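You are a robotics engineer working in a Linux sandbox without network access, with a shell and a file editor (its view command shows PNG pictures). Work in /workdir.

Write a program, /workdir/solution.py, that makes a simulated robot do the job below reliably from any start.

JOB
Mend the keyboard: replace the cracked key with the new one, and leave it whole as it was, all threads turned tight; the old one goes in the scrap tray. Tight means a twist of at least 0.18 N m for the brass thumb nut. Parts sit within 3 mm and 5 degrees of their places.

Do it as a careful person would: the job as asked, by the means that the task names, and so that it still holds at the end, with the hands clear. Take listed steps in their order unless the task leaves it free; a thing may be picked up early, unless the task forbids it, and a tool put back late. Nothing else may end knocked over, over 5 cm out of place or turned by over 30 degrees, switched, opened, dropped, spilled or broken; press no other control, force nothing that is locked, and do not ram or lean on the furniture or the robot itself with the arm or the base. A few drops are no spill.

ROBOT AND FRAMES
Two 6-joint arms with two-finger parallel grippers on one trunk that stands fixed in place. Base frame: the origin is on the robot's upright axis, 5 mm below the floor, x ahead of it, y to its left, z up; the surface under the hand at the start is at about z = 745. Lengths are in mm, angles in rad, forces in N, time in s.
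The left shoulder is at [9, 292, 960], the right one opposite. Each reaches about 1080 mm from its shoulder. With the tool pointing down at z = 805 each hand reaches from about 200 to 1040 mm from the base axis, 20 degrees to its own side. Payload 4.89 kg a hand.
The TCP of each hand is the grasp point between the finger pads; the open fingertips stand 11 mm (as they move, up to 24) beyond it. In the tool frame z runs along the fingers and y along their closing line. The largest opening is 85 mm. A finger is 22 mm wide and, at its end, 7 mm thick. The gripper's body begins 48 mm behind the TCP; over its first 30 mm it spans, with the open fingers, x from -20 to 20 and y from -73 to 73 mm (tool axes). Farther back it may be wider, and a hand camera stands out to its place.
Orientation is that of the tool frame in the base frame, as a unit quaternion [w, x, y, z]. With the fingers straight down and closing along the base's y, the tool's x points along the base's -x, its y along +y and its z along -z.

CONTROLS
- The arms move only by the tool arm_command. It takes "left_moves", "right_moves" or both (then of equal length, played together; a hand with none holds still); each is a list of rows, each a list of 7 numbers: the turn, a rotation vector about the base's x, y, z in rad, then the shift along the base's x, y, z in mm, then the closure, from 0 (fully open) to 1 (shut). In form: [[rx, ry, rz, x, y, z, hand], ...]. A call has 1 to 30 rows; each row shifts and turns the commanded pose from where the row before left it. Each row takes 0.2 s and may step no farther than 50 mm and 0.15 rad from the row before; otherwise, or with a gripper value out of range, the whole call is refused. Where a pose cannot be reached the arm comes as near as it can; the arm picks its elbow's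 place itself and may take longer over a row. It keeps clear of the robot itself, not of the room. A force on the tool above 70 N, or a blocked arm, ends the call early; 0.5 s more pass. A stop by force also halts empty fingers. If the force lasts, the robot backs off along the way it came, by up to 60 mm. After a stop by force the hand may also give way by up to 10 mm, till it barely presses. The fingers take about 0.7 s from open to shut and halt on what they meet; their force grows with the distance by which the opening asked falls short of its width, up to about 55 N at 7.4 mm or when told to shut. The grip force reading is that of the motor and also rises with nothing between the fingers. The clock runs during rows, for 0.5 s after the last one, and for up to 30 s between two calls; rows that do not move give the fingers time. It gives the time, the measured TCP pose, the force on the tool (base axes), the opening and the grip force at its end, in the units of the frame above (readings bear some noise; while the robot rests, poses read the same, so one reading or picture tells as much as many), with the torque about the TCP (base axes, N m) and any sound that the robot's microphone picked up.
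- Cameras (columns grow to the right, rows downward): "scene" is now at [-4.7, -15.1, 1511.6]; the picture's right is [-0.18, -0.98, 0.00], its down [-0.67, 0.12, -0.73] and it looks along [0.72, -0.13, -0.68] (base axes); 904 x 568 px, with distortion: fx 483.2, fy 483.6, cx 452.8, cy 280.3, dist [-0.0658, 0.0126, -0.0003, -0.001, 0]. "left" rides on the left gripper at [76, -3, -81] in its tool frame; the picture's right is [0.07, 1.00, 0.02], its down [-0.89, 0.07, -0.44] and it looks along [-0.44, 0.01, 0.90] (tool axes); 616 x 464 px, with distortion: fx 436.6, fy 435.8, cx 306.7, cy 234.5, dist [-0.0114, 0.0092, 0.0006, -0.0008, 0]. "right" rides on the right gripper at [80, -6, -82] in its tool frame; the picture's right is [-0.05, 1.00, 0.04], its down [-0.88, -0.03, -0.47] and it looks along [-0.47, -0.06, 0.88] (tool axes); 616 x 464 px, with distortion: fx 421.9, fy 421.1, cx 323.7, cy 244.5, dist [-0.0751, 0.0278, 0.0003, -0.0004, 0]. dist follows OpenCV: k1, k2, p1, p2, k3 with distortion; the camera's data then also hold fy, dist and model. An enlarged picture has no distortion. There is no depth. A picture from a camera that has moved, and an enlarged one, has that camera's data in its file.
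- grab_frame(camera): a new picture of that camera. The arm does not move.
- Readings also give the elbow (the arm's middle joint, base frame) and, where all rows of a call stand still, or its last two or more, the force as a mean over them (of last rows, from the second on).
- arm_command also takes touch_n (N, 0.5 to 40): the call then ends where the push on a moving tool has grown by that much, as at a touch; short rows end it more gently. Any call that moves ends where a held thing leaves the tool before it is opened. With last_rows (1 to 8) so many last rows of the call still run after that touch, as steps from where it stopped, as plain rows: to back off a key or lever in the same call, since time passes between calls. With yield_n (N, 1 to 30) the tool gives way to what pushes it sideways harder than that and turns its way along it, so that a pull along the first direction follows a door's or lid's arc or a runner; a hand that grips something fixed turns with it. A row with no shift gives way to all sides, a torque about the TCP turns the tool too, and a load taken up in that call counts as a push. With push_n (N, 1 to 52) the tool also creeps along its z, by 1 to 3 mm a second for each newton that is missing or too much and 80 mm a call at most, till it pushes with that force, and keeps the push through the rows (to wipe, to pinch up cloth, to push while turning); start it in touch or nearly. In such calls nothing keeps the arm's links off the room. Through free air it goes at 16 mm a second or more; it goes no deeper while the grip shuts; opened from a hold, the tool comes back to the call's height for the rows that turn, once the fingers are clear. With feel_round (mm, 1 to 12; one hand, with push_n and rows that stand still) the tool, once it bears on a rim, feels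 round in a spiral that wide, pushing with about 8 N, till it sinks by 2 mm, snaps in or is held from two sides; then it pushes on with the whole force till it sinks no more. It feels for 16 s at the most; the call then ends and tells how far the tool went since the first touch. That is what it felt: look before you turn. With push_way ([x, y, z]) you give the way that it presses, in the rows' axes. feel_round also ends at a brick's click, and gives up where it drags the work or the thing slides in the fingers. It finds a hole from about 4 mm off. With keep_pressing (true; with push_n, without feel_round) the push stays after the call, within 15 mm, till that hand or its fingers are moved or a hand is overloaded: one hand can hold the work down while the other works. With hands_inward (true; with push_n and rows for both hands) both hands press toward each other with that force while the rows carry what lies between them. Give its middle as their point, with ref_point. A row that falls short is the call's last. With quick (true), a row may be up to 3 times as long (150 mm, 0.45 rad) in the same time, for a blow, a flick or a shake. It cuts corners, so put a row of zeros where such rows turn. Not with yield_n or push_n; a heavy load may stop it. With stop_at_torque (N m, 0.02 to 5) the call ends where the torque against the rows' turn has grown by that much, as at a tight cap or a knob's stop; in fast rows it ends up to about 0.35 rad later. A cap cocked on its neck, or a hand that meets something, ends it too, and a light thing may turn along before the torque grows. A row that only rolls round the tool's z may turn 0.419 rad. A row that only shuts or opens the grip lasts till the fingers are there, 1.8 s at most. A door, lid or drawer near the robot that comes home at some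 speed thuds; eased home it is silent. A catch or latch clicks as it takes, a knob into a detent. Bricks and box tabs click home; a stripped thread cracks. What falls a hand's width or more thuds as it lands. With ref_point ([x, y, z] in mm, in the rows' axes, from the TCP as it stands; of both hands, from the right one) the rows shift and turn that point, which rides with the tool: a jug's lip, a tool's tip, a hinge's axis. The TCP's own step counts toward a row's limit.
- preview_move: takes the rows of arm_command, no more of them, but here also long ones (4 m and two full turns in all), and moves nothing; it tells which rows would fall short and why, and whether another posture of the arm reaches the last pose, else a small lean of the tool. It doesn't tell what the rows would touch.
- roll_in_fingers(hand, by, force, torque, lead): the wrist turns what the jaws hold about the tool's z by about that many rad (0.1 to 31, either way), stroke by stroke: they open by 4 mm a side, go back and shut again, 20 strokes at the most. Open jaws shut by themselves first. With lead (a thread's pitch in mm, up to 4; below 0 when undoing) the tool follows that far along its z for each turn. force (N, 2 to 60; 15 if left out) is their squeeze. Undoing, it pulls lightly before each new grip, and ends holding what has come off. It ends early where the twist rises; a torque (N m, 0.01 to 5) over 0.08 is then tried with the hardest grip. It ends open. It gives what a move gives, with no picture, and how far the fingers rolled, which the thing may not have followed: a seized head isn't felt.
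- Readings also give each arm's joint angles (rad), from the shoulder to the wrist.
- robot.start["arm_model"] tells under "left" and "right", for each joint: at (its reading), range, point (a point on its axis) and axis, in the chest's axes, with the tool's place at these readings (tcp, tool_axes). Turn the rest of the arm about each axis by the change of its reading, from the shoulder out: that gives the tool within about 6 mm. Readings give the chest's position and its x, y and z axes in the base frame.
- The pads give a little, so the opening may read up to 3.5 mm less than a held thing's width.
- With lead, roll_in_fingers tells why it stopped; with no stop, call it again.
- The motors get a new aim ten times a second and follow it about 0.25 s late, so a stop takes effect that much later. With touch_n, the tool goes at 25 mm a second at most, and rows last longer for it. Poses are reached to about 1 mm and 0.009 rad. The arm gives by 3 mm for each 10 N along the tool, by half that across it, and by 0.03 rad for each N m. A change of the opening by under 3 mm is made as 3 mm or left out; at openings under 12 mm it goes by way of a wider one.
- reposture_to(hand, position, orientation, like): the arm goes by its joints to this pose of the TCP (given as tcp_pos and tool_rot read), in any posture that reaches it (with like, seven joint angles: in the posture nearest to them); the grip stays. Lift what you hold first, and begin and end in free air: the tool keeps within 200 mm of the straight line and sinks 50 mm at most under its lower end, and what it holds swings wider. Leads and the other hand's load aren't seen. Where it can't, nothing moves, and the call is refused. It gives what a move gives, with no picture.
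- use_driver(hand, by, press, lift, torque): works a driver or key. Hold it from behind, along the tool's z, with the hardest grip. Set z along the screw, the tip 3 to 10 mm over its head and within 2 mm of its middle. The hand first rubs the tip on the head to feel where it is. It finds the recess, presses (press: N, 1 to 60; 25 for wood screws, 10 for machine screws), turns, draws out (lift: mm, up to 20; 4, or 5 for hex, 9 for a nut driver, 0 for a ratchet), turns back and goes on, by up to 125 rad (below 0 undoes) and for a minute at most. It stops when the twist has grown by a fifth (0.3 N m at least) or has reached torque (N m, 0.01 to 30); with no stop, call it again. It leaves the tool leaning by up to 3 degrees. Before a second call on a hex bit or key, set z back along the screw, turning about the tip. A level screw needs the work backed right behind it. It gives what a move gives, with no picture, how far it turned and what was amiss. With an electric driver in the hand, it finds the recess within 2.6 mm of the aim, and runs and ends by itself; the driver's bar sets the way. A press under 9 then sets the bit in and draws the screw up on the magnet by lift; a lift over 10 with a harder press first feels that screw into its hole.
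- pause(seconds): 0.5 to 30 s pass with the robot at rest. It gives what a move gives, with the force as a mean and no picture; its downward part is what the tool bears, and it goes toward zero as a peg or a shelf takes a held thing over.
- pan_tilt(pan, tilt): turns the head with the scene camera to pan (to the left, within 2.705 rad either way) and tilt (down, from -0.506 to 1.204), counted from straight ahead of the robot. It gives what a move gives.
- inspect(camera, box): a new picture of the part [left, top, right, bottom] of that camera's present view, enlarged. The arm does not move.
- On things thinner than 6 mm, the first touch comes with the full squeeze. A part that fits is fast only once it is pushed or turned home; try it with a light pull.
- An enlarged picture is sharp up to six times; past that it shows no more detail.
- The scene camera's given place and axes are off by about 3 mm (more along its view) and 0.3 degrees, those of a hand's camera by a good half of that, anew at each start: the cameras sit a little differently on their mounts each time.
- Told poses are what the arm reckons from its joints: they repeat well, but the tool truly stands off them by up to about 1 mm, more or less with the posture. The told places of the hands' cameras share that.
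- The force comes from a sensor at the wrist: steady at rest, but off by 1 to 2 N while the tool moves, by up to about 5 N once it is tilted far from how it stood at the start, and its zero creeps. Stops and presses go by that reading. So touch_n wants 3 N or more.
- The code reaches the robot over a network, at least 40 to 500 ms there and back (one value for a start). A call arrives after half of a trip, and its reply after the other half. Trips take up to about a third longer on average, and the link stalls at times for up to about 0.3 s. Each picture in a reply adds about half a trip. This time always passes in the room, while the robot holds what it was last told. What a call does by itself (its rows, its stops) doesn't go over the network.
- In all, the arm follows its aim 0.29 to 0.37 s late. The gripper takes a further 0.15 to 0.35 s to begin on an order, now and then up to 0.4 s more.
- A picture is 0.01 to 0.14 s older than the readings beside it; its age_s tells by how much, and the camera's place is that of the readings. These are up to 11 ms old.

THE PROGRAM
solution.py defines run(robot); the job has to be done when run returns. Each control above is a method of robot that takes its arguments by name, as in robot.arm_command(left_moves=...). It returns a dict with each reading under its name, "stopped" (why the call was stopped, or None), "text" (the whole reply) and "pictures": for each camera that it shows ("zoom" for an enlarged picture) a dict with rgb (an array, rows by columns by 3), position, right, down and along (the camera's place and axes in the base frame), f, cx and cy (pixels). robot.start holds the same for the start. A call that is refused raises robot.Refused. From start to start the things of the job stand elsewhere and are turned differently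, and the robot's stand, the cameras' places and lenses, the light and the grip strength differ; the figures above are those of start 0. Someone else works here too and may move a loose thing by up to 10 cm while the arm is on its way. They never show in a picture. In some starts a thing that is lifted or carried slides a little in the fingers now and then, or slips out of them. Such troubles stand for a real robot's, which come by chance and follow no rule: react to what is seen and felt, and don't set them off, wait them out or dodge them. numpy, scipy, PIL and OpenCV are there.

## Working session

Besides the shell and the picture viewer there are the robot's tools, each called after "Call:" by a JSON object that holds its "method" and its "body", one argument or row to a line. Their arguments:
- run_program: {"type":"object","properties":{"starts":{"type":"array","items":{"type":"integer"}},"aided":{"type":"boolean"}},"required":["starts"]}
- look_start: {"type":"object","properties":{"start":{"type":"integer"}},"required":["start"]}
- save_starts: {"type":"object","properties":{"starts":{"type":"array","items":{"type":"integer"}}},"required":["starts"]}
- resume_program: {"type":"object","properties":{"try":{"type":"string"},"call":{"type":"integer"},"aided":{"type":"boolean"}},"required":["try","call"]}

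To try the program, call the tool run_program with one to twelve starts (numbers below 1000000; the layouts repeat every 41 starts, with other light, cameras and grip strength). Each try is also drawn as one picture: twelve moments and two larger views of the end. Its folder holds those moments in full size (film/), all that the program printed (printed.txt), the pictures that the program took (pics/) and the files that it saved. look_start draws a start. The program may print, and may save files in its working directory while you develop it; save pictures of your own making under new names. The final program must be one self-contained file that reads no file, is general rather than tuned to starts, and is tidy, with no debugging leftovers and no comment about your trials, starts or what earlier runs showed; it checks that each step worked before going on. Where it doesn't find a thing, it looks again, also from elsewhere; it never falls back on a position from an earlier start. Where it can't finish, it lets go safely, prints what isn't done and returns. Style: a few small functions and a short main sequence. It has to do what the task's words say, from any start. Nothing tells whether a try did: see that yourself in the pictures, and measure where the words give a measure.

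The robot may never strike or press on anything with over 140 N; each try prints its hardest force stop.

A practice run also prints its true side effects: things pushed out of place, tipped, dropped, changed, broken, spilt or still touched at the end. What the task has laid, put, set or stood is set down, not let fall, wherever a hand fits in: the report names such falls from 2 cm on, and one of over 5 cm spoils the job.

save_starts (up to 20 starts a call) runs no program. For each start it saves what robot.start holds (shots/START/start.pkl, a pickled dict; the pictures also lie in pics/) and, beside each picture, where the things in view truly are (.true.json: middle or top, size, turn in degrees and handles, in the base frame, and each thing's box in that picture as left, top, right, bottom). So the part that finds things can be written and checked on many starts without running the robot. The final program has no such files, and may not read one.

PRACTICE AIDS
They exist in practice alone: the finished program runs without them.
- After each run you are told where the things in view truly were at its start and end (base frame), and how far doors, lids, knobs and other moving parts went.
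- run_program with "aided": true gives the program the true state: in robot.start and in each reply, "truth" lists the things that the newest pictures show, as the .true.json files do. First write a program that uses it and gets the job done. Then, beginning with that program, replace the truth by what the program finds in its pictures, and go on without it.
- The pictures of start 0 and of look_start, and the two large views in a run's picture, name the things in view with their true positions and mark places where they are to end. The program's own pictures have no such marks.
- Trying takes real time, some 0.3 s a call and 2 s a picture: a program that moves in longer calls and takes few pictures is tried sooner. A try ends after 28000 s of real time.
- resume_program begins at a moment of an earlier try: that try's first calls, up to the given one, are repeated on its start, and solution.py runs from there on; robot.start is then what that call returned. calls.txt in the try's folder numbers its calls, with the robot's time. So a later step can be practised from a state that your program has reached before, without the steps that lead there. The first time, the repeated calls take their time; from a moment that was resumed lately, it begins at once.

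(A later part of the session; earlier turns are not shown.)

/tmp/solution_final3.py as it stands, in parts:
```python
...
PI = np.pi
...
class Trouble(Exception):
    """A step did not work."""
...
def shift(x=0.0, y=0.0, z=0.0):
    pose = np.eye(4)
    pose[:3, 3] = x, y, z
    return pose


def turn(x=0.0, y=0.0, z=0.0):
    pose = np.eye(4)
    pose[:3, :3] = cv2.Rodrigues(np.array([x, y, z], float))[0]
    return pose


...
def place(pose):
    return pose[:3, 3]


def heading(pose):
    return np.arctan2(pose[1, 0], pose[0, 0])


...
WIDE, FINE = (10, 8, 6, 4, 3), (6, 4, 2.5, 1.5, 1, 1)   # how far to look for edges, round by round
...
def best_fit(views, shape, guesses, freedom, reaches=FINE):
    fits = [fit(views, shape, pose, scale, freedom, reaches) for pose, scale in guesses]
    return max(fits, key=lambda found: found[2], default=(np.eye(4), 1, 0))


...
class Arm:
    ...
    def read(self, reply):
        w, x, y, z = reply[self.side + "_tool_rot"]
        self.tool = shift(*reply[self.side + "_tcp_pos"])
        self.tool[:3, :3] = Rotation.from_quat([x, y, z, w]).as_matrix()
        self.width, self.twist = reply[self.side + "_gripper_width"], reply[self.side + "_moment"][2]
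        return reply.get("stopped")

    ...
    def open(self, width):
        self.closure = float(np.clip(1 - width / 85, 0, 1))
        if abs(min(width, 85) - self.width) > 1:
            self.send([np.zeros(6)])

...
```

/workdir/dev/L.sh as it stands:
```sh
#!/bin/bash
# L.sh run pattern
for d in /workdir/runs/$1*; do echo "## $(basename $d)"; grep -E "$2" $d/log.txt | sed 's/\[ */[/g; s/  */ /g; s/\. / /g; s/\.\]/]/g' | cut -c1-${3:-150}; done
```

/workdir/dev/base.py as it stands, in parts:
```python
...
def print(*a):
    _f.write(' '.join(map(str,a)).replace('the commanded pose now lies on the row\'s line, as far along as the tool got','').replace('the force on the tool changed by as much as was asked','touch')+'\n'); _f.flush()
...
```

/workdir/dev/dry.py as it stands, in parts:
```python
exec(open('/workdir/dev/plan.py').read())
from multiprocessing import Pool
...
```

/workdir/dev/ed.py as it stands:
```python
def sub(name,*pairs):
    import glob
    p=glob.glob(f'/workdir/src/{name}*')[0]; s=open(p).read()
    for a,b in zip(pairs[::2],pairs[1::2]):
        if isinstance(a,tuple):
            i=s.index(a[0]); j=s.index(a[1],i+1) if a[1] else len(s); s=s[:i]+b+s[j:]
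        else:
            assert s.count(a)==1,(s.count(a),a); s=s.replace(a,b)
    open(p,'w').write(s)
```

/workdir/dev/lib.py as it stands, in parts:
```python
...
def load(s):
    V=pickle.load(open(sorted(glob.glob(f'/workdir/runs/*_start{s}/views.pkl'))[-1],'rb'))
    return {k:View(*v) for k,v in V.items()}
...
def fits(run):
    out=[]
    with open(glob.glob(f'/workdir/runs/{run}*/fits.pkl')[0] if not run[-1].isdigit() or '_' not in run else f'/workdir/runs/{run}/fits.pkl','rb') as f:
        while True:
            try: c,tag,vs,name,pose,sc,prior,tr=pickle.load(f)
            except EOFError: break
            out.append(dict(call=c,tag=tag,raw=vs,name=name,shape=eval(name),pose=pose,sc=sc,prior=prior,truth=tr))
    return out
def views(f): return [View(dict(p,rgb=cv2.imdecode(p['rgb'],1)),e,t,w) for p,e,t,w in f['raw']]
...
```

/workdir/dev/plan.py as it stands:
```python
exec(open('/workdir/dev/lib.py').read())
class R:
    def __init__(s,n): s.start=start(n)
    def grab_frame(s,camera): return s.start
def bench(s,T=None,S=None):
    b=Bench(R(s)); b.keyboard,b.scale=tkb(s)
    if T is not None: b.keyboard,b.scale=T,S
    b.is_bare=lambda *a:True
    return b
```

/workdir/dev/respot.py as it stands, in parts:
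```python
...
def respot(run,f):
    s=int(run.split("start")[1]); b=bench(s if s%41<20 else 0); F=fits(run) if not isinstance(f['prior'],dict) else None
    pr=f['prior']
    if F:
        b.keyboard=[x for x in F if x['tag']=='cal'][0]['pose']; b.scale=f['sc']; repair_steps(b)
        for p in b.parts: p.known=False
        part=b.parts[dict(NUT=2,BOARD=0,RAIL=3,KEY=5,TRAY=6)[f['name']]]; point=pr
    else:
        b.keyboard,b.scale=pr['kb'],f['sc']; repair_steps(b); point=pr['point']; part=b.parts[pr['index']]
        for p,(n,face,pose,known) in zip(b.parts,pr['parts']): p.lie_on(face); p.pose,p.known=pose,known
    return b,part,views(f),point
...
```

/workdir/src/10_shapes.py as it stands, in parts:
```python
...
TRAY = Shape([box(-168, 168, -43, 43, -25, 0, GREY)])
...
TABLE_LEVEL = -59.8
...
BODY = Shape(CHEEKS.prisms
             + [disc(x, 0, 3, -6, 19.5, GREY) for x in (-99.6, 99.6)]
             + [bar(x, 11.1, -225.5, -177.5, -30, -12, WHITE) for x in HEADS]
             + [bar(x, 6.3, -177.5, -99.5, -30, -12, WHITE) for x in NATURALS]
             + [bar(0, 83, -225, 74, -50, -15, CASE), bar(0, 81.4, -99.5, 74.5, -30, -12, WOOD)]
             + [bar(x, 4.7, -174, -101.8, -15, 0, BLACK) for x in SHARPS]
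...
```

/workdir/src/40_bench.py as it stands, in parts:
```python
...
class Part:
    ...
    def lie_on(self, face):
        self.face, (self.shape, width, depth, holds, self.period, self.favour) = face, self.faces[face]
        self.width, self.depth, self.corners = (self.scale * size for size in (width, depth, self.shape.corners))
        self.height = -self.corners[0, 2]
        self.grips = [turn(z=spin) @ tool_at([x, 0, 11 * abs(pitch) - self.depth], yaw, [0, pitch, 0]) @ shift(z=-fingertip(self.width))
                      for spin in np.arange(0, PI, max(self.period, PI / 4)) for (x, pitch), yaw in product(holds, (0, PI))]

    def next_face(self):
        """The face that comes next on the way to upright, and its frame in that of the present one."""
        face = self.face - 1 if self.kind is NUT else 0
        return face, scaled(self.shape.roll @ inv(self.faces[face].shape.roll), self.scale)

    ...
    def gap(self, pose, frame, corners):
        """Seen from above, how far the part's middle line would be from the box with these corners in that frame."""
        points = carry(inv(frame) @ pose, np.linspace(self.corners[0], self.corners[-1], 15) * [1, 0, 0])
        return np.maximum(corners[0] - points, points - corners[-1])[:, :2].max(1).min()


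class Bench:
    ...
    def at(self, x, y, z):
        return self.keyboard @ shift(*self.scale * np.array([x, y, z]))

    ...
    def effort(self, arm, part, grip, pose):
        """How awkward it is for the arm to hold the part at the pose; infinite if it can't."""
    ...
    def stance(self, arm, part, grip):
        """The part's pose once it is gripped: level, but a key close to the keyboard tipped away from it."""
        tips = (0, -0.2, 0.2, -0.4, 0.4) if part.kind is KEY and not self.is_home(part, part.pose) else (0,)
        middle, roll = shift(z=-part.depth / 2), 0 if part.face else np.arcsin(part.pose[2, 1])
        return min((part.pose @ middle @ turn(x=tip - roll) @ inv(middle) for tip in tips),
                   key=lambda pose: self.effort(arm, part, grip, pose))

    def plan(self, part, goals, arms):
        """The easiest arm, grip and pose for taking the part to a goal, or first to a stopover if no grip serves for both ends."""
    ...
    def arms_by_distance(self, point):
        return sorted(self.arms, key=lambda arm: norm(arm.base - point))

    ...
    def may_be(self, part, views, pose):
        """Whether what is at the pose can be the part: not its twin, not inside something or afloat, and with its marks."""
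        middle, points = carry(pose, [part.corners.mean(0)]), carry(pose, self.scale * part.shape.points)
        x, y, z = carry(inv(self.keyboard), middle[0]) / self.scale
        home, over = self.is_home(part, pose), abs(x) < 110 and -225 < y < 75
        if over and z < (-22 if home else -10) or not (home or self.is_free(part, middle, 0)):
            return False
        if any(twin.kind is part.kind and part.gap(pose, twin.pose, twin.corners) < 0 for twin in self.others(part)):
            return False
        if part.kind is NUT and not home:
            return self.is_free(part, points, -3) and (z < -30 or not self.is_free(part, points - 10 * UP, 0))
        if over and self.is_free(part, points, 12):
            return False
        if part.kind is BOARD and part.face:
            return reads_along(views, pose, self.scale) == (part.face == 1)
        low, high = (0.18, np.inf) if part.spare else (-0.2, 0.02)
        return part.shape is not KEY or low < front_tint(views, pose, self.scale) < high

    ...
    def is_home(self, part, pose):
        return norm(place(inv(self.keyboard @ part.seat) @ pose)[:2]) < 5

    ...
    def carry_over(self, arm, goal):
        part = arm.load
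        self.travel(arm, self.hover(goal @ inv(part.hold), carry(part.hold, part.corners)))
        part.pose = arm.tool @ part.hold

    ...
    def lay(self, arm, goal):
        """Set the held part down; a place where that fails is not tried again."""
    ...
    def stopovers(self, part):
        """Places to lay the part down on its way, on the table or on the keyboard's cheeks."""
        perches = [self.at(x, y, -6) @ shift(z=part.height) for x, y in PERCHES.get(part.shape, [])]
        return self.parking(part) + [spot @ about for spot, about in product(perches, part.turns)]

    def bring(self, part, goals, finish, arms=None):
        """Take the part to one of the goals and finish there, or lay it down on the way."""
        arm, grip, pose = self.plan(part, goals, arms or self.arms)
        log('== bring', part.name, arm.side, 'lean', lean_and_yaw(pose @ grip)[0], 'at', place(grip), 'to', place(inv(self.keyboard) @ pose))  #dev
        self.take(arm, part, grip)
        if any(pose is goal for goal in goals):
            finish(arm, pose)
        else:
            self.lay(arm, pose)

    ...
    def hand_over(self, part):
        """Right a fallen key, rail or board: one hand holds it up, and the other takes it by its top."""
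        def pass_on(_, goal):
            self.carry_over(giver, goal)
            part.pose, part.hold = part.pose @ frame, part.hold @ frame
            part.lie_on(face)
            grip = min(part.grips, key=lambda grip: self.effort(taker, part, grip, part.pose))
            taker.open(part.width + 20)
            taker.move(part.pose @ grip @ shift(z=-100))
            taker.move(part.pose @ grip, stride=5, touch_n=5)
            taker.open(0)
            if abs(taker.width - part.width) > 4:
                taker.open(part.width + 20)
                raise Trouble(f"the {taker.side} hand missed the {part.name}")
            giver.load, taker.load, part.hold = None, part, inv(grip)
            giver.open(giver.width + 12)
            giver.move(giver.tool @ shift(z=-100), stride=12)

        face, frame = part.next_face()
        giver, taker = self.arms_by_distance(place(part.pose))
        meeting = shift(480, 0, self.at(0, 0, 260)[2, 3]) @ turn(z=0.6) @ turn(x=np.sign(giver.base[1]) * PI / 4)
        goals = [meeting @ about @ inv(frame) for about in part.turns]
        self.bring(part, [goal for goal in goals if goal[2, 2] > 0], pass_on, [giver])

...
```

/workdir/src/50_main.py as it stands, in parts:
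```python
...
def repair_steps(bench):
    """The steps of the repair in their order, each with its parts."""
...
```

```bash
cd /workdir && python3 /tmp/t39.py
```

```text
[ 156.6  -103.66  -44.78] 1.4258760652122289 [ 801.53 -234.6   794.46]
left pick side [inf inf inf inf inf inf inf inf]
right pick side [59. 62. inf inf inf inf inf inf]
giver left [82. 80. 74. 73. 74. 73. 81. 80.]
 taker at meeting [63. 61. 60. 57. inf 56. inf 56. inf 55. inf 57. inf 60.]
 taker best stop [38. 38. 31. 31. 23. 23. 16. 16. 23. 23. 31. 31. 38. 38.]
 perches [[38. 38. 31. 31. 23. 24. 16. 16. 23. 24. 31. 31. 38. 39.]
 [39. 38. 31. 31. 24. 23. 16. 16. 24. 23. 31. 31. 38. 38.]
 [39. 39. 31. 32. 24. 24. 16. 17. 24. 24. 31. 32. 39. 40.]
 [40. 39. 32. 31. 24. 24. 17. 16. 24. 24. 32. 31. 39. 39.]]
 seat [inf inf inf inf inf 24. inf 17. inf 24. inf 32. inf 50.]
giver right [78. 80. 72. 74. 73. inf 81. inf]
 taker at meeting [61. 61. 58. 58. 56. 57. 56. 58. 56. 57. 57. 59. 60. 62.]
 taker best stop [62. 62. 51. 52. inf inf inf inf inf inf 52. 51. 62. 62.]
 perches [[inf inf inf inf inf inf inf inf inf inf inf inf inf inf]
 [inf inf inf inf inf inf inf inf inf inf inf inf inf inf]
 [inf inf inf inf inf inf inf inf inf inf 52. 51. 62. 62.]
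 [62. 62. 51. 52. inf inf inf inf inf inf inf inf inf inf]]
 seat [inf inf inf inf inf inf inf inf inf inf inf inf inf inf]
```

```bash
cd /workdir && cat runs/049_start605/printed.txt; echo; dev/L.sh 050_start605 "bring|TROUBLE|spotted|confirm.*board" 170; dev/L.sh 039_start31 "bring|TROUBLE|confirm.*board" 170
```

```text
Mishap: the scrap tray is not where it was.
Mishap: the cracked key slipped out of the fingers.
Mishap: the cracked key is not where it was.
Mishap: the cracked key is not where it was.
Mishap: the fingers missed the cracked key.
Mishap: something is in the way of the cracked key.
Mishap: the left arm's way was blocked.
Stopped: the left arm's way was blocked. Not done: scrap the cracked key, put on the new key, put on the stop rail, put on the thumb nut, put on the thumb nut, put on the name board

## 050_start605
 35 102 == bring name board left lean [-0.6 -0.1 0 ] at [53.8 0 -0.7] to [0 47.4 41.1]
 39 116 confirm 2 name board 0.460 moved [0 0 2.4 0.5 -0.1 -0.5] ERR [0.8 -0.6 -0.7] tilt 0
 49 137 confirm 2 name board 0.470 moved [-43.5 4.5 -3.7 1 -0.3 -0.6] ERR [0.9 -1.5 -0.9] tilt 0
 49 137 == bring name board right lean [0 0 -0] at [-0 0 -3] to [-365.1 22.1 -15.6]
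 54 151 confirm 2 name board 0.440 moved [0 -0 -1.4 -0.8 0.2 -0.6] ERR [0.2 -1.3 -1.5] tilt 0
 64 179 confirm 2 name board 0.430 moved [-37 3.4 -2.2 0.8 1 1.9] ERR [1.8 -0.3 2 ] tilt 0
 64 179 == bring thumb nut right lean [0 -0 0] at [0 0 11.2] to [-189.7 22.1 -48.2]
 82 433 == bring thumb nut left lean [0 -0 0] at [0 0 11.2] to [103.3 47.4 8.5]
 104 745 == bring thumb nut right lean [0 -0 0] at [0 0 11.2] to [-221.3 -36.9 -48.2]
 119 787 == bring stop rail right lean [-0 -0 0] at [0 -0 12.3] to [-424.1 -36.9 -50.4]
 135 826 spotted scrap tray 1 face 0 [353.1 -69.9 -36.8] 1.335 0.61 no truth
 135 826 spotted scrap tray 1 face 0 [-267.3 9.7 -32.4] 0.000 0.34 no truth
 142 842 spotted scrap tray 3 face 0 [355.4 -70.6 -35 ] -1.811 0.83 no truth
 142 842 == bring cracked key right lean [-0.1 -0 0 ] at [18.1 -0 14.2] to [-36.9 47.4 25.3]
 157 878 == bring cracked key left lean [0 0 -0] at [14.5 -0 12.8] to [365.6 -62.3 -26.6]
 182 935 spotted scrap tray 3 face 0 [301.3 -59 -39.3] -1.597 0.17 no truth
 185 940 spotted scrap tray 1 face 0 [352.9 -69.5 -36.6] -1.807 0.63 no truth
 185 940 spotted scrap tray 1 face 0 [-267.4 9.6 -32.7] -3.140 0.36 no truth
 191 954 spotted scrap tray 3 face 0 [306.1 -96.7 -34.5] -1.504 0.14 no truth
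 199 974 spotted scrap tray 3 face 0 [-309.4 -24 -34.7] -3.138 0.29 no truth
 205 990 spotted scrap tray 3 face 0 [-313.8 -21.7 -31.7] 3.141 0.26 no truth
 212 1007 spotted scrap tray 3 face 0 [132.8 -42.8 20.9] -1.562 0.30 no truth
 219 1029 spotted scrap tray 3 face 0 [131.7 -69.9 12.6] -1.551 0.27 no truth
 225 1048 spotted scrap tray 3 face 0 [131.6 -67.3 -11.7] -1.570 0.36 no truth
 225 1048 == bring cracked key left lean [-0.1 -0 0 ] at [14.5 -0 12.8] to [124.2 -56.8 -2.8]
 238 1083 !! TROUBLE something is in the way of the cracked key
 251 1110 spotted scrap tray 3 face 0 [130.4 -136.9 -1.3] -1.569 0.36 no truth
 251 1110 == bring cracked key left lean [0.2 -0.3 0 ] at [-17.2 0 15 ] to [136.6 -147.4 8.6]
 263 1136 !! TROUBLE the scrap tray is not where it was
 276 1162 spotted scrap tray 3 face 0 [89.5 -52.8 37.9] -1.594 0.36 no truth
 276 1162 == bring cracked key left lean [-0.1 0 0 ] at [14.5 -0 12.8] to [98.2 -42.7 46.3]
 301 1213 spotted scrap tray 3 face 0 [31.4 -48.8 26.2] -1.571 0.42 no truth
 301 1213 == bring cracked key left lean [0 0 -0] at [14.5 -0 12.8] to [39.4 -38.6 35.1]
 326 1262 spotted scrap tray 3 face 0 [-23.8 -97.9 14.1] -1.574 0.35 no truth
 326 1262 == bring cracked key right lean [-0 -0.2 0 ] at [18.1 -0 14.2] to [-31.2 -87.2 22.8]
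 335 1287 !! TROUBLE the fingers missed the cracked key
 344 1309 spotted cracked key 3 face 0 [36.5 -35 28.1] 1.567 0.53 0.23 0.19 no truth
 344 1309 == bring cracked key right lean [-0 -0.2 0 ] at [18.1 -0 14.2] to [-31.2 -87.2 22.8]
 362 1370 !! TROUBLE the cracked key is not where it was
 369 1386 spotted cracked key 3 face 0 [-40.1 -86.6 32.8] 1.576 0.46 0.16 0.16 no truth
 375 1431 spotted scrap tray 3 face 0 [0.8 -107.2 22.9] -1.575 0.36 no truth
 375 1431 == bring cracked key left lean [0 -0.3 0 ] at [17.2 -0 15 ] to [8.7 -96.6 31.3]
 388 1462 !! TROUBLE the scrap tray is not where it was
 401 1489 spotted scrap tray 3 face 0 [14.9 -51.7 21.9] -1.560 0.33 no truth
 407 1510 spotted scrap tray 3 face 0 [14.3 -56.2 10.2] -1.576 0.33 no truth
 410 1518 spotted scrap tray 1 face 0 [352.9 -69.8 -36.7] -1.807 0.61 no truth
 410 1518 spotted scrap tray 1 face 0 [0.2 -3.3 0.5] -0.062 0.10 no truth
 416 1531 spotted scrap tray 3 face 0 [355.5 -70.7 -35.1] -1.811 0.81 no truth
 416 1531 == bring cracked key left lean [0 0 -0] at [14.5 -0 12.8] to [365.8 -62.4 -26.6]
 440 1585 spotted scrap tray 3 face 0 [355.2 -70.6 -35.2] -1.811 0.79 no truth
 443 1590 spotted new key 1 face 0 [155.3 -29.1 -28.6] -1.552 0.31 0.22 0.24 ERR [-0.1 -0.2 1 ] tilt 16
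 443 1590 spotted new key 1 face 0 [-304.6 -13.3 -28.1] -0.088 0.19 0.13 0.17 ERR [-468.9 -34.7 1.4] tilt 16
 449 1608 spotted new key 3 face 0 [158.9 -28.2 -29.5] -1.553 0.62 0.18 0.22 ERR [-1 -0.3 0.5] tilt 16
 449 1608 == bring new key left lean [-0 -0 0] at [-0 0 10.7] to [36.9 47.4 25.3]
 463 1645 == bring new key right lean [0 -0.1 0 ] at [3.6 -0 12.1] to [-49.4 -69.2 0 ]
 482 1687 == bring stop rail right lean [-0 -0 0] at [0 -0 12.3] to [0 0 6.3]
 499 1727 == bring thumb nut right lean [0 -0 0] at [0 0 11.2] to [-105 0 21.1]
 568 2002 == bring thumb nut right lean [0 -0 0] at [0 0 11.2] to [103.3 47.4 8.5]
 583 2041 == bring thumb nut left lean [0 -0 0] at [0 0 11.2] to [105 0 21.1]
 625 2277 == bring name board right lean [0 0 -0] at [-0 0 -3] to [0 47.4 41.1]
 630 2290 confirm 2 name board 0.440 moved [-0 -0 0.9 -0 -0.1 -0 ] ERR [1.8 -0.4 1.9] tilt 0
 639 2316 confirm 2 name board 0.540 moved [-46 4.9 -7.3 -1.7 0 -1.2] ERR [0.1 -1.5 -1.5] tilt 0
 639 2316 == bring name board left lean [-0.6 -0.1 0 ] at [53.8 0 -0.7] to [0 -98.5 41.1]
 644 2328 confirm 2 name board 0.450 moved [0 -0 0.9 0.8 -0.3 0.7] ERR [0.9 -1.8 -0.8] tilt 0
 652 2343 confirm 2 name board 0.340 moved [-1.2 -4.8 2.5 1.4 0.1 7.4] ERR [-0.2 -10 26.9] tilt 25
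 655 2348 !! TROUBLE the name board slipped out of the fingers
 663 2367 spotted name board 3 face 2 [-2.8 -52.2 10.2] 0.003 0.29 0.35 0.54 ERR [0.9 -1.2 1.2] tilt 75
 663 2367 == bring name board right lean [0.6 0.4 -0 ] at [-40 -0 13.9] to [22.8 332.7 260.2]
 668 2389 confirm 2 name board 0.350 moved [0 -0 -0.9 0.1 1.3 -1.1] ERR [1.1 0.1 0.1] tilt 75
 671 2396 !! TROUBLE the fingers missed the name board
 680 2414 spotted name board 3 face 2 [-1 -35.9 6.2] -0.002 0.24 0.25 0.51 ERR [1.3 0.6 0.4] tilt 81
 680 2414 !! TROUBLE the name board or its place is out of reach
 680 2414 !! TROUBLE the name board or its place is out of reach
 680 2414 !! TROUBLE the name board or its place is out of reach
 680 2414 !! TROUBLE the name board or its place is out of reach
 680 2414 !! TROUBLE the name board or its place is out of reach
 680 2414 !! TROUBLE the name board or its place is out of reach
 680 2414 !! TROUBLE the name board or its place is out of reach
 680 2414 !! TROUBLE the name board or its place is out of reach
 680 2414 !! TROUBLE the name board or its place is out of reach
## 039_start31
 35 105 == bring name board left lean [-0.6 -0.1 0 ] at [53.8 0 -0.7] to [0 47.5 41.2]
 39 120 confirm 2 name board 0.600 moved [0 0 6.6 1.7 -0.7 -0.7] ERR [0.9 -1.3 -1.1] tilt 0
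 51 146 confirm 2 name board 0.630 moved [-37.2 -3.5 0.6 0.9 -0.7 -0.7] ERR [1.4 -1.7 -1.2] tilt 0
 51 146 == bring name board right lean [0 0 -0] at [-0 0 -3] to [-365.7 22.2 -15.6]
 56 161 confirm 2 name board 0.530 moved [0 -0 -0.4 -1.9 1.1 0.1] ERR [-0.6 -0.7 -1.1] tilt 0
 67 192 confirm 2 name board 0.510 moved [-43.7 1.4 -0.1 1 -0.8 -0.1] ERR [-0.3 -1.8 -0.3] tilt 0
 67 192 == bring thumb nut right lean [0 -0 0] at [0 0 11.2] to [-221.6 -36.9 -48.3]
 86 452 == bring thumb nut left lean [0 -0 0] at [0 0 11.2] to [103.4 47.5 8.5]
 105 692 == bring thumb nut right lean [0.2 -0.2 0 ] at [5 5 13.5] to [-221.6 -96 -48.3]
 121 740 == bring stop rail right lean [-0 -0 0] at [0 -0 12.3] to [-424.8 -36.9 -50.4]
 143 798 == bring cracked key right lean [-0.1 -0 0 ] at [18.1 -0 14.1] to [-36.9 47.5 25.3]
 158 838 == bring cracked key left lean [0 0 -0] at [14.5 -0 12.8] to [365.4 -64.4 -27.2]
 192 925 == bring new key left lean [-0 -0 0] at [-0 0 10.7] to [36.9 47.5 25.3]
 207 966 == bring new key right lean [0 -0.1 0 ] at [3.6 -0 12 ] to [-49.5 -69.3 0 ]
 225 1010 == bring stop rail right lean [-0 -0 0] at [0 -0 12.3] to [0 0 6.3]
 231 1025 !! TROUBLE the fingers met something over the stop rail
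 239 1043 == bring stop rail right lean [0.1 0 -0 ] at [-3.6 -0 13.7] to [0 0 6.3]
 258 1093 == bring thumb nut right lean [0 -0 0] at [0 0 11.2] to [-105.1 0 21.1]
 279 1300 == bring thumb nut right lean [-0.2 -0.2 0 ] at [5 5 13.5] to [103.4 47.5 8.5]
 292 1343 == bring thumb nut left lean [0 -0 0] at [0 0 11.2] to [105.1 0 21.1]
 318 1559 == bring name board right lean [0 0 -0] at [-0 0 -3] to [0 47.5 41.2]
 323 1572 confirm 2 name board 0.470 moved [0 0 0.4 0.1 0.1 0.1] ERR [-0.2 -1.7 -0.3] tilt 0
 332 1601 confirm 2 name board 0.520 moved [-37.6 4.5 -0.6 0.9 -0.5 -1.2] ERR [-0.8 -1.3 -1.7] tilt 0
 332 1601 == bring name board left lean [-0.6 -0.1 0 ] at [53.8 0 -0.7] to [0 -98.7 41.2]
 337 1614 confirm 2 name board 0.490 moved [0 -0 -1.1 1.9 0.2 1.1] ERR [1.2 -1.2 -0.6] tilt 0
 345 1630 confirm 2 name board 0.580 moved [-0.8 -3 2.4 -0.8 -1.1 1.1] ERR [1.6 -1.4 -0 ] tilt 1
 351 1643 confirm 2 name board 0.650 moved [-51.7 -2.2 3.8 1.5 -0.8 -0.5] ERR [0.7 -2.5 -1.1] tilt 0
```

```bash
cd /workdir && cat > /tmp/tk.py <<'E'
exec(open('/workdir/dev/plan.py').read())
from multiprocessing import Pool
def one(s):
    b=bench(s); repair_steps(b)
    for p in b.parts: p.known=False
    out=[]
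    for part in (b.parts[5],b.parts[3],b.parts[0]):
        r=[]
        for giver,taker in (b.arms,b.arms[::-1]):
            part.lie_on(1); face,frame=part.next_face()
            meeting = shift(480, 0, b.at(0, 0, 260)[2, 3]) @ turn(z=0.6) @ turn(x=np.sign(giver.base[1]) * PI / 4)
            goal=[g for g in [meeting @ about @ inv(frame) for about in part.turns] if g[2,2]>0][0]
            part.lie_on(0)
            st=b.stopovers(part)
            E=[b.effort(taker,part,g,goal@frame)+min(b.effort(taker,part,g,x) for x in st) for g in part.grips]
            S=[b.effort(taker,part,g,goal@frame)+b.effort(taker,part,g,b.keyboard@part.seat) for g in part.grips]
            r.append('%s%.0f/%.0f'%(taker.side[0],min(E),min(S)))
        out.append(part.name[:4]+' '+' '.join(r))
    return '%d %s %d  '%(s,place(b.keyboard).round()[:2],np.degrees(heading(b.keyboard)))+' | '.join(out)
with Pool(2) as p:
    for r in p.imap(one,range(41)): print(r,flush=True)
E
time python3 /tmp/tk.py
```

```text
0 [ 754. -271.] 81  new  r66/67 l100/inf | stop r67/68 l142/135 | name r75/79 l127/inf
1 [ 771. -222.] 101  new  r102/106 l109/inf | stop r91/92 l108/111 | name r107/110 l120/131
2 [581.  99.] -79  new  r68/69 l61/64 | stop r65/69 l62/67 | name r64/66 l62/64
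3 [ 705. -130.] 96  new  r66/67 l69/100 | stop r67/68 l70/70 | name r67/70 l70/104
4 [ 771. -155.] 101  new  r77/78 l80/inf | stop r77/77 l81/90 | name r87/90 l90/128
5 [653.  98.] -77  new  r69/70 l61/65 | stop r65/70 l62/68 | name r65/67 l62/66
6 [725.  31.] -91  new  r69/70 l64/67 | stop r70/70 l64/70 | name r66/68 l64/68
7 [ 760. -223.] -124  new  r67/69 l70/70 | stop r68/69 l70/inf | name r65/66 l69/71
8 [692. 134.] -101  new  r70/71 l65/65 | stop r70/71 l65/68 | name r67/68 l64/66
9 [ 720. -154.] 80  new  r65/67 l70/525 | stop r65/67 l70/71 | name r65/70 l70/142
10 [592. 174.] -92  new  r69/70 l62/63 | stop r69/70 l62/66 | name r66/67 l62/64
11 [612. 153.] -95  new  r69/70 l63/63 | stop r66/70 l62/66 | name r66/67 l62/65
12 [574. 152.] -75  new  r69/69 l62/63 | stop r69/69 l62/66 | name r65/67 l62/64
13 [697. 192.] -78  new  r79/72 l62/65 | stop r88/72 l62/68 | name r67/69 l62/66
14 [647. 165.] -101  new  r69/71 l64/64 | stop r70/71 l64/67 | name r67/68 l63/65
15 [718.   5.] 98  new  r67/69 l68/71 | stop r67/69 l68/69 | name r69/73 l71/79
16 [ 789. -140.] 81  new  r67/69 l71/inf | stop r67/69 l77/104 | name r70/74 l74/inf
17 [ 772. -294.] 97  new  r234/280 l291/inf | stop r112/112 l138/302 | name r120/123 l139/155
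18 [ 782. -178.] 75  new  r74/76 l79/inf | stop r73/75 l98/229 | name r83/88 l96/inf
19 [ 795. -120.] 91  new  r78/79 l80/inf | stop r77/78 l80/95 | name r87/90 l90/198
20 [554. 208.] -77  new  r69/70 l61/62 | stop r66/70 l61/65 | name r66/67 l61/63
21 [660. 176.] -96  new  r70/71 l64/64 | stop r70/71 l63/67 | name r67/68 l63/65
22 [ 672. -143.] 83  new  r65/67 l69/94 | stop r65/67 l69/70 | name r65/69 l70/98
23 [806.  58.] -79  new  r88/89 l64/68 | stop r89/71 l64/71 | name r67/69 l64/69
24 [656. 155.] -99  new  r69/71 l64/64 | stop r67/71 l63/67 | name r67/68 l63/65
25 [ 720. -192.] 81  new  r255/257 l260/907 | stop r129/131 l164/247 | name r142/146 l163/171
26 [ 750. -113.] 77  new  r65/68 l70/515 | stop r65/68 l70/71 | name r70/76 l76/452
27 [907.  83.] -90  new  rinf/91 l68/69 | stop r123/130 l68/80 | name r69/79 l68/70
28 [ 773. -120.] 86  new  r67/69 l70/772 | stop r67/69 l71/81 | name r67/71 l71/167
29 [693. -85.] 91  new  r66/67 l69/81 | stop r66/68 l69/70 | name r66/70 l79/90
30 [ 760. -140.] 84  new  r76/78 l80/644 | stop r75/77 l79/88 | name r86/90 l90/199
31 [823.  -6.] 95  new  r69/97 l70/389 | stop r69/71 l70/71 | name r74/inf l76/135
32 [ 776. -163.] 78  new  r66/68 l71/inf | stop r66/68 l78/107 | name r68/73 l74/inf
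33 [ 701. -148.] 85  new  r67/69 l71/108 | stop r66/68 l70/71 | name r77/81 l81/110
34 [ 796. -172.] 82  new  r67/69 l71/inf | stop r67/69 l94/147 | name r68/72 l80/inf
35 [ 747. -175.] 88  new  r69/70 l73/inf | stop r68/69 l72/80 | name r79/82 l83/154
36 [ 747. -175.] 89  new  r67/68 l70/inf | stop r67/68 l71/80 | name r69/72 l73/144
37 [ 864. -177.] 88  new  r77/87 l319/inf | stop r76/77 l146/150 | name r86/172 l151/inf
38 [ 817. -179.] 103  new  r411/416 l414/inf | stop r228/232 l161/420 | name r373/390 l164/166
39 [ 800. -235.] 81  new  r70/71 l107/inf | stop r69/70 l151/152 | name r79/83 l143/inf
40 [717.  24.] 100  new  r68/69 l68/75 | stop r68/69 l68/69 | name r68/71 l68/77
real	1m39.745s
user	3m11.431s
sys	0m0.281s
```

```bash
cd /workdir && cp -r src /tmp/src_final3 && python3 - <<'E'
exec(open('dev/ed.py').read())
sub('40',
'''        home, over = self.is_home(part, pose), abs(x) < 110 and -225 < y < 75
''','''        if part.kind is TRAY:
            return z < TABLE_LEVEL + 22 and part.gap(pose, self.keyboard, self.scale * BODY.corners) > 0
        home, over = self.is_home(part, pose), abs(x) < 110 and -225 < y < 75
''',
'''                part = arm.load
                self.lay(arm, min(self.stopovers(part), key=lambda spot: self.effort(arm, part, inv(part.hold), spot)))
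''','''                effort, spot = self.easiest_stopover(arm, arm.load, inv(arm.load.hold))
                if effort == np.inf:
                    raise Trouble(f"no place for the {arm.load.name} is in reach")
                self.lay(arm, spot)
''',
'''    def bring(self, part, goals, finish, arms=None):
''','''    def easiest_stopover(self, arm, part, grip):
        """The least effort with which the arm can lay the part down, and where."""
        return min(((self.effort(arm, part, grip, spot), spot) for spot in self.stopovers(part)), key=lambda rated: rated[0])

    def bring(self, part, goals, finish, arms=None):
''',
'''            grip = min(part.grips, key=lambda grip: self.effort(taker, part, grip, part.pose))
''','''            grip = min(part.grips, key=lambda grip: self.effort(taker, part, grip, part.pose)
                       + self.easiest_stopover(taker, part, grip)[0])
''',
'''        giver, taker = self.arms_by_distance(place(part.pose))
''','''        giver, taker = sorted(self.arms, key=lambda arm: min(self.effort(arm, part, grip, self.stance(arm, part, grip))
                                                             for grip in part.grips))
''')
E
sed -i 's/b=bench(s if s%41<20 else 0)/b=bench(s%41)/' dev/respot.py; python3 dev/respot.py 050_start605:182 050_start605:191 050_start605:225 050_start605:301; grep -n "def true_frame" -A12 dev/vis.py
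```

```text
050_start605 182 scrap tray face 0 [355. -72. -36.] -1.81 | 0.68 no truth
050_start605 191 scrap tray face 0 [355. -72. -37.] -1.81 | 0.70 no truth
050_start605 225 scrap tray face 0 [146. -83. -31.] -1.57 | 0.27 no truth
050_start605 301 nothing
28:def true_frame(s):
29-    d=truth(s)
30-    nom={'c piano key':(-70.3,-75.45),'e piano key':(-23.45,-75.45),'f piano key':(0,-75.45),'g piano key':(23.45,-75.45),'a piano key':(46.85,-75.45),'b piano key':(70.3,-75.45),'key stop rail':(0,0),'name board':(0,-93.6),
31-     'c sharp piano key':(-60.8,-49.8),'d sharp piano key':(-32.65,-49.8),'f sharp piano key':(8.35,-49.8),'g sharp piano key':(35.05,-49.8),'a sharp piano key':(61.7,-49.8)}
32-    y=np.radians(d['key stop rail']['yaw']); o=np.array(d['key stop rail']['centre'])
33-    A=[];B=[]
34-    for k,t in d.items():
35-        if 'nut' in k: A.append(99.6*np.sign((t['centre']-o)@[np.cos(y),np.sin(y),0])+0j)
36-        elif k in nom: A.append(complex(*nom[k]))
37-        else: continue
38-        B.append(complex(*t['centre'][:2]))
39-    m,c=np.polyfit(A,B,1)
40-    sc=d['c piano key']['size'][1]/300
```

```bash
cd /workdir && cat dev/spy.py; grep -h "spotted scrap tray [23]" runs/0[345]*/log.txt | awk '{print $(NF-2)}' | sort | uniq -c | awk '{printf "%s:%s ",$2,$1}'
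```

```text
# ---- development only
import pickle as _pk, time as _tm
np.set_printoptions(suppress=True, precision=1, linewidth=200)
_S = dict(t=0, truth={}, first={}, n=0, robot=None, seen={})
def log(*a):
    if _S['robot'] is None: return
    with open('log.txt', 'a') as f:
        f.write('%4d %5.0f ' % (_S.get('calls', 0), _S['t']) + ' '.join('%.3f' % x if isinstance(x, float) else str(x) for x in a) + '\n')
def mils(a, b):
    return step_between(a, b) * [1e3, 1e3, 1e3, 1, 1, 1]
def _note(d):
    _S['t'] = d.get('time', _S['t'])
    if d.get('truth') and d.get('pictures'):
        _S['truth'] = d['truth']
        for t in d['truth']: _S['first'].setdefault(t['name'], t)
    for k in d:
        if 'sound' in k and d[k]: log('   SOUND', d[k])
    if d.get('stopped') and 'as much as was asked' not in d['stopped'] and 'roll' not in str(d.keys()): log('   STOP', d['stopped'][:150])
def spy(robot):
    _S['robot'] = robot
    _note(robot.start)
    if 'left_tcp_pos' not in robot.start: robot.start.update({k: v for k, v in robot.pause(seconds=0.5).items() if k != 'pictures'})
    for name in ('arm_command', 'inspect', 'roll_in_fingers', 'grab_frame', 'pan_tilt', 'pause', 'preview_move', 'reposture_to'):
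        def wrapped(_f=getattr(robot, name), **kw):
            d = _f(**kw); _S['calls'] = _S.get('calls', 0) + 1; _note(d); return d
        setattr(robot, name, wrapped)
def error(part, pose, fresh=False):
    if not _S['truth'] or fresh: return ''
    c = carry(pose, part.corners.mean(0))
    ts = [t for t in _S['truth'] if part.name.split()[0] in t['name']]
    if not ts: return 'no truth'
    t = min(ts, key=lambda t: norm(c - t['centre']))
    return 'ERR %s tilt %s' % ((c - t['centre']) @ pose[:3, :3], t['tilt'])
def keep(tag, views, shape, pose, scale, prior=None):
    if _S['robot'] is None: return
    name = ([k for k, v in globals().items() if v is shape and k.isupper()] + [f'{k}[{i}].shape' for k, v in globals().items() if k.endswith('_FACES') for i, f in enumerate(v) if f.shape is shape])[0]
    _S['n'] += 1
    vs = [(dict(v.picture, rgb=cv2.imencode('.jpg', v.picture['rgb'], [1, 97])[1]), v.eye, v.tool, v.width) for v in views]
    with open('fits.pkl', 'ab') as f:
        _pk.dump((_S.get('calls', 0), tag, vs, name, pose, scale, prior, _S['truth']), f)
def spotted(b, part, views, found, point):
    if not found: return log('spotted nothing', part.name)
    q, face, pose = max(found, key=lambda f: f[0]); part.lie_on(face)
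    log('spotted', part.name, len(views), 'face', face, place(inv(b.keyboard) @ pose), heading(inv(b.keyboard) @ pose), ' '.join('%.2f' % max([0] + [f[0] for f in found if f[1] == k]) for k in range(len(part.faces))), error(part, pose))
    keep('spot', views, part.shape, pose, b.scale, dict(point=point, kb=b.keyboard, index=b.parts.index(part), parts=[(p.name, p.face, p.pose, p.known) for p in b.parts]))
def final():
    log('END cpu', _tm.process_time())
def probe(b, arm, nut):
    if not _S['truth']: return
    def yaw():
        arm.camera.look()
        return min((t for t in _S['truth'] if 'nut' in t['name']), key=lambda t: norm(place(arm.tool) - t['centre']))['yaw']
    w = arm.width
    tools = b.stroke(arm, nut, 1, 20); zero, y0 = arm.twist, yaw()
    arm.open(w - 2.8); arm.send(np.zeros((3, 6))); tw = []
    for step in list(zip(tools, tools[1:]))[:12]:
        arm.follow(step); tw.append(int(round(100 * (arm.twist - zero))))
    log('probe', tw, 'nut turned', yaw() - y0, 'of -34')
0.14:2 0.16:1 0.17:2 0.20:2 0.21:1 0.22:1 0.23:2 0.25:1 0.26:1 0.27:3 0.28:3 0.29:4 0.30:1 0.31:2 0.32:1 0.33:2 0.35:1 0.36:4 0.38:2 0.42:2 0.43:1 0.45:1 0.46:1 0.50:2 0.51:3 0.52:1 0.53:2 0.54:1 0.55:1 0.56:1 0.57:1 0.58:1 0.59:2 0.60:1 0.61:1 0.62:2 0.63:1 0.64:2 0.65:3 0.66:1 0.67:1 0.68:5 0.69:3 0.70:7 0.71:3 0.72:4 0.73:3 0.74:1 0.75:3 0.76:4 0.77:4 0.78:3 0.79:5 0.80:5 0.81:3 0.82:2 0.83:4 0.84:2 
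```

```bash
cd /workdir && grep "spotted scrap tray [23]" runs/0[345]*/log.txt | grep -v 050_start605 | awk '$(NF-2)<0.52' | sed 's/runs\///; s/\/log.txt://; s/  */ /g; s/spotted scrap tray//; s/no truth//' | cut -c1-100
```

```text
031_start51 109 640  3 face 0 [345.8 -62.1 -33.7] 1.316 0.50 
034_start21 108 682  3 face 0 [343.8 -72.5 -35.9] 1.655 0.50 
036_start418 109 681  3 face 0 [336.7 -51.7 -35.6] -1.787 0.32 
036_start418 115 697  3 face 0 [337. -51.6 -35.2] -1.787 0.28 
036_start418 123 716  3 face 0 [-271.7 -133.3 -33.6] -0.028 0.28 
036_start418 129 732  3 face 0 [-265.2 -124.1 -17. ] -0.004 0.29 
036_start418 136 750  3 face 0 [113.9 37.9 -42.4] 1.427 0.29 
036_start418 143 768  3 face 0 [152.5 36.8 -34.2] 1.576 0.25 
036_start418 150 786  3 face 0 [ 140.3 -100.5 -25.5] -1.576 0.21 
036_start420 107 659  3 face 0 [347.3 -63.4 -38.2] 1.313 0.29 
044_start500 112 708  3 face 0 [335.7 -52.2 -34.7] 1.354 0.31 
044_start500 118 724  3 face 0 [335.5 -53.6 -35.1] 1.353 0.22 
044_start500 126 744  3 face 0 [-266.9 -135.6 -20.1] -0.011 0.27 
044_start500 132 761  3 face 0 [-276.9 -137.9 -23.3] -0.004 0.23 
044_start500 139 779  3 face 0 [113.1 37.3 -38.3] 1.428 0.20 
044_start500 145 795  3 face 0 [139.9 -66.3 -27.5] 1.594 0.20 
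044_start500 177 874  3 face 0 [359.8 -38.6 -40.1] -1.789 0.17 
044_start500 186 894  3 face 0 [356.2 -58.6 -32.2] -1.790 0.38 
044_start504 109 661  3 face 0 [319.4 -83.3 -30.6] -1.832 0.51 
044_start504 133 718  3 face 0 [319.6 -83.3 -30.5] -1.832 0.51 
044_start68 343 955  3 face 0 [319.4 -74.5 -27.9] -1.808 0.43 
045_start504 105 658  3 face 0 [319.6 -82.7 -31.1] 1.309 0.51 
045_start513 151 804  3 face 0 [315.9 -74.3 -26.8] -1.691 0.16 
045_start513 160 825  3 face 0 [306. -75.2 -31.1] -1.766 0.14 
045_start513 168 846  3 face 0 [-278.5 -124.7 -25.9] 0.010 0.23 
045_start513 175 865  3 face 0 [ 79.9 -91.1 16.5] -1.579 0.27 
045_start513 182 890  3 face 0 [ 69.6 -67.5 35.2] -1.569 0.42 
045_start513 242 1045  3 face 0 [114.1 -75.4 -7.3] -1.566 0.31 
045_start513 248 1066  3 face 0 [ 92.5 -48.4 29.7] -1.563 0.28 
048_start514 106 660  3 face 0 [356.8 -75.4 -35.2] 1.853 0.45 
048_start68 345 956  3 face 0 [319.3 -75.2 -28.4] -1.808 0.38 
048_start68 369 1007  3 face 0 [319.3 -75.2 -28.9] -1.808 0.46 
```

```bash
cd /workdir && python3 dev/respot.py 036_start418:109 044_start500:112 036_start420:107 048_start68:345
```

```text
036_start418 109 scrap tray face 0 [337. -52. -36.] 1.35 | 0.31 no truth
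044_start500 112 scrap tray face 0 [336. -52. -35.] 1.35 | 0.22 no truth
036_start420 107 scrap tray face 0 [347. -64. -36.] 1.31 | 0.37 no truth
048_start68 345 scrap tray face 0 [319. -75. -28.] -1.81 | 0.38 no truth
```

View /tmp/a.png

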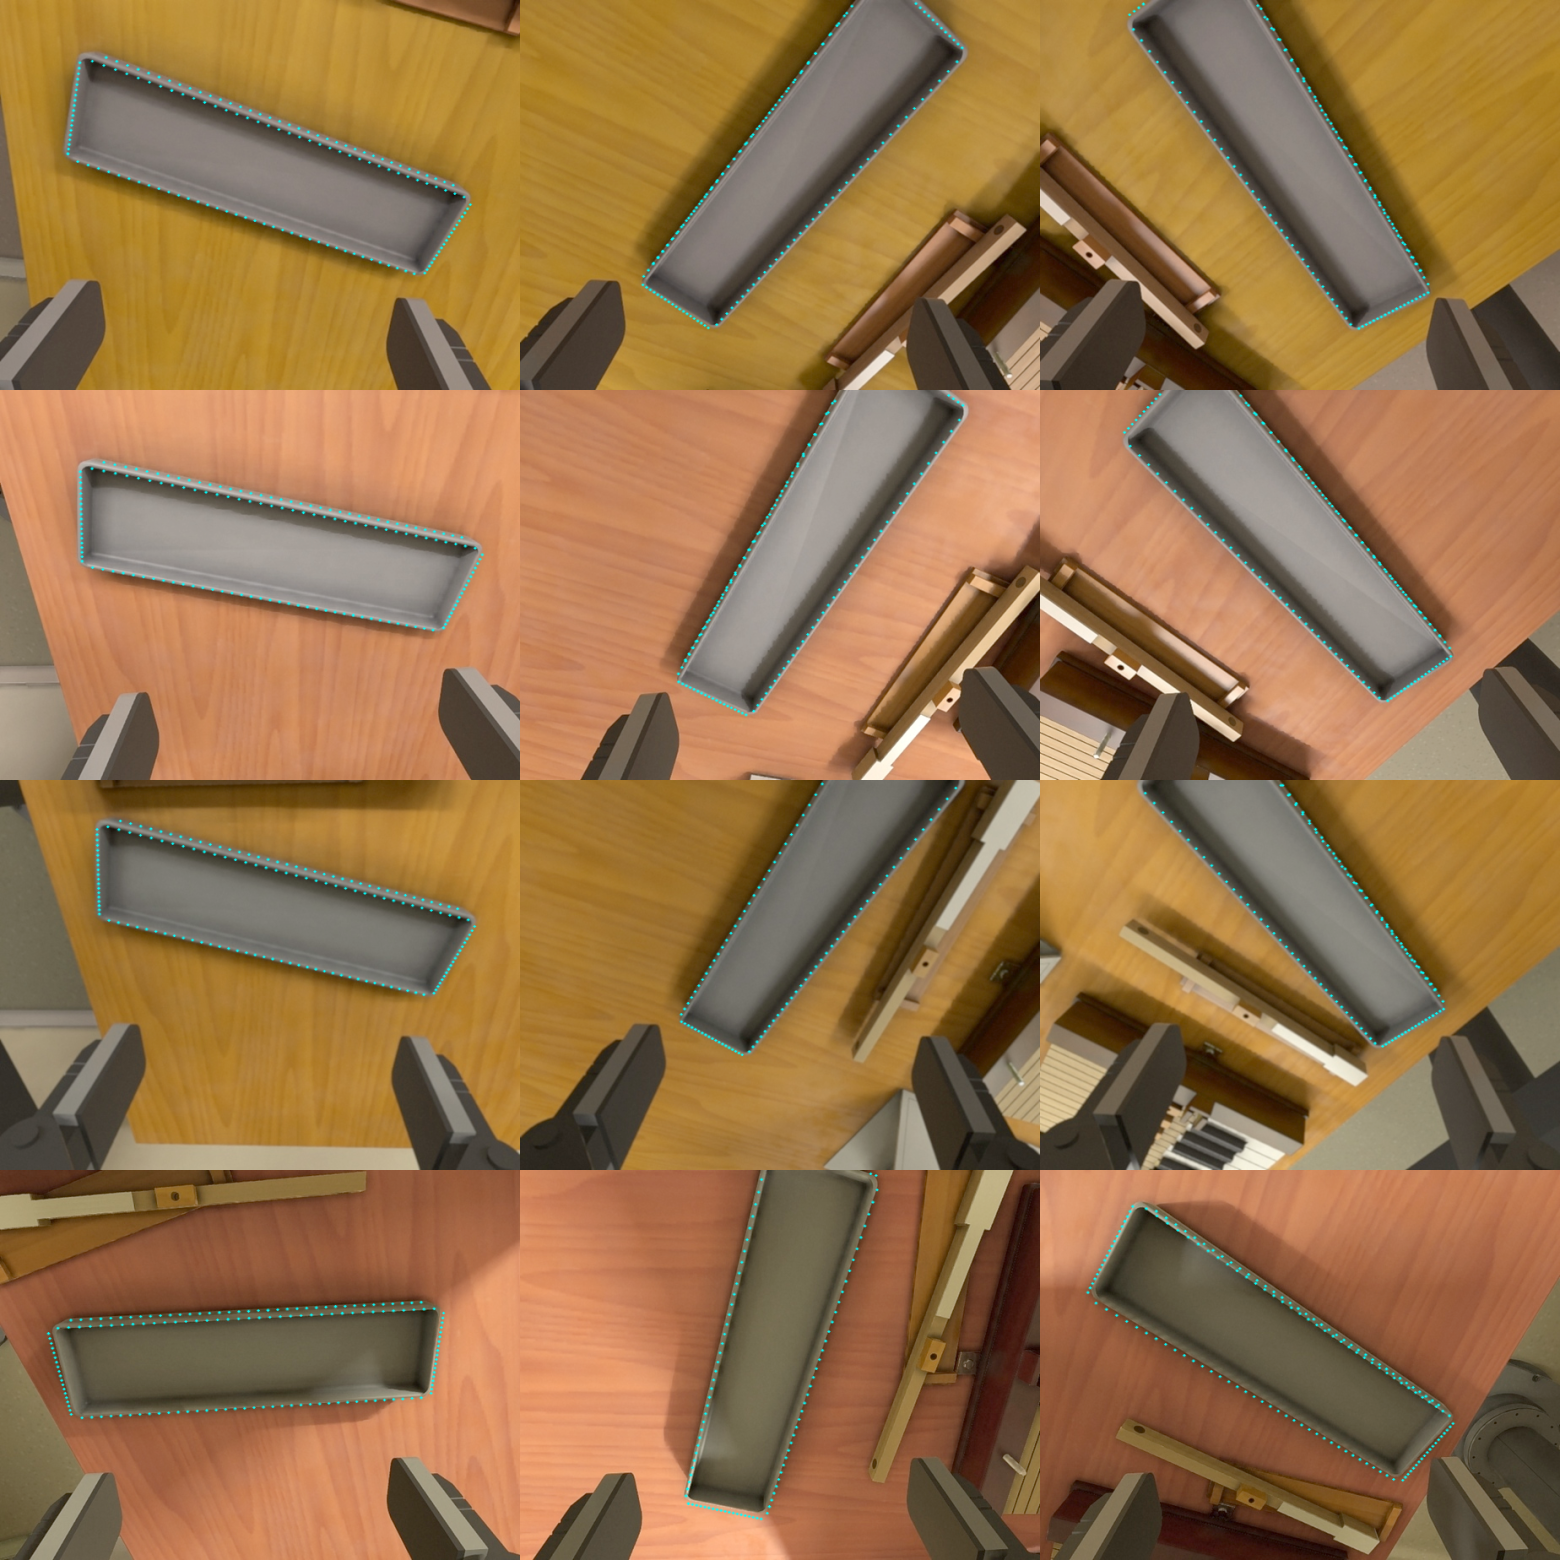

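```bash
cd /workdir && cat > /tmp/tr.py <<'E'
__name__='x'
exec(open('/workdir/dev/respot.py').read())
import os
done={}
for d in sorted(glob.glob('/workdir/runs/0[345]*_start*/fits.pkl'))[::-1]:
    run=d.split('/')[-2]; s=int(run.split('start')[1])
    if done.get(s%41,0)>=1: continue
    try: F=[f for f in fits(run) if f['tag']=='spot' and f['name']=='TRAY' and len(f['raw'])>1 and isinstance(f['prior'],dict)]
    except Exception as e: continue
    if not F: continue
    f=F[0]; done[s%41]=done.get(s%41,0)+1
    vs=views(f); kb=f['prior']['kb']
    P=f['pose']; G=shift(*place(P)[:2],kb[2,3]-34.8*f['sc'])@turn(z=heading(P))
    pose,sc,q=best_fit(vs,TRAY,[(G,k) for k in np.arange(0.94,1.1,0.02)],[5,5,3,0,0,0.05,0.03],WIDE+FINE[2:])
    print(run,s%41,'kb %.3f tray %.3f q %.2f z %.1f'%(f['sc'],sc,q,pose[2,3]-kb[2,3]+59.8*f['sc']),flush=True)
E
python3 /tmp/tr.py
```

```text
050_start634 19 kb 1.010 tray 1.005 q 0.74 z 25.1
050_start605 31 kb 1.054 tray 1.038 q 0.67 z 27.2
050_start40 40 kb 1.079 tray 1.072 q 0.77 z 27.1
050_start39 39 kb 1.029 tray 1.017 q 0.75 z 26.7
048_start68 27 kb 0.974 tray 1.010 q 0.43 z 23.5
048_start521 29 kb 1.039 tray 1.034 q 0.66 z 25.1
048_start520 28 kb 1.082 tray 1.071 q 0.64 z 28.6
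048_start518 26 kb 1.056 tray 1.044 q 0.67 z 28.0
048_start517 25 kb 0.949 tray 0.940 q 0.82 z 24.7
048_start516 24 kb 1.031 tray 1.030 q 0.75 z 24.3
048_start515 23 kb 0.953 tray 0.947 q 0.82 z 24.0
048_start514 22 kb 1.071 tray 1.071 q 0.64 z 27.4
045_start513 21 kb 0.974 tray 0.966 q 0.62 z 24.9
045_start512 20 kb 1.059 tray 1.045 q 0.67 z 28.1
045_start510 18 kb 1.012 tray 1.002 q 0.75 z 26.3
045_start509 17 kb 0.947 tray 0.939 q 0.68 z 24.5
045_start508 16 kb 1.063 tray 1.064 q 0.73 z 27.8
045_start507 15 kb 1.064 tray 1.067 q 0.69 z 27.4
045_start506 14 kb 0.996 tray 0.987 q 0.68 z 25.2
045_start505 13 kb 0.993 tray 0.991 q 0.79 z 23.4
045_start504 12 kb 0.942 tray 0.941 q 0.58 z 23.7
044_start503 11 kb 0.999 tray 0.992 q 0.70 z 26.3
044_start502 10 kb 0.971 tray 0.973 q 0.55 z 21.6
044_start501 9 kb 1.094 tray 1.086 q 0.71 z 27.3
044_start500 8 kb 0.962 tray 0.952 q 0.65 z 24.9
039_start34 34 kb 1.067 tray 1.057 q 0.79 z 27.0
036_start417 7 kb 0.957 tray 0.961 q 0.63 z 24.4
036_start416 6 kb 0.940 tray 0.941 q 0.74 z 24.4
036_start415 5 kb 1.029 tray 1.021 q 0.77 z 25.3
036_start413 3 kb 1.079 tray 1.072 q 0.65 z 28.3
036_start412 2 kb 1.079 tray 1.072 q 0.77 z 27.0
036_start410 0 kb 1.048 tray 1.032 q 0.70 z 25.6
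```

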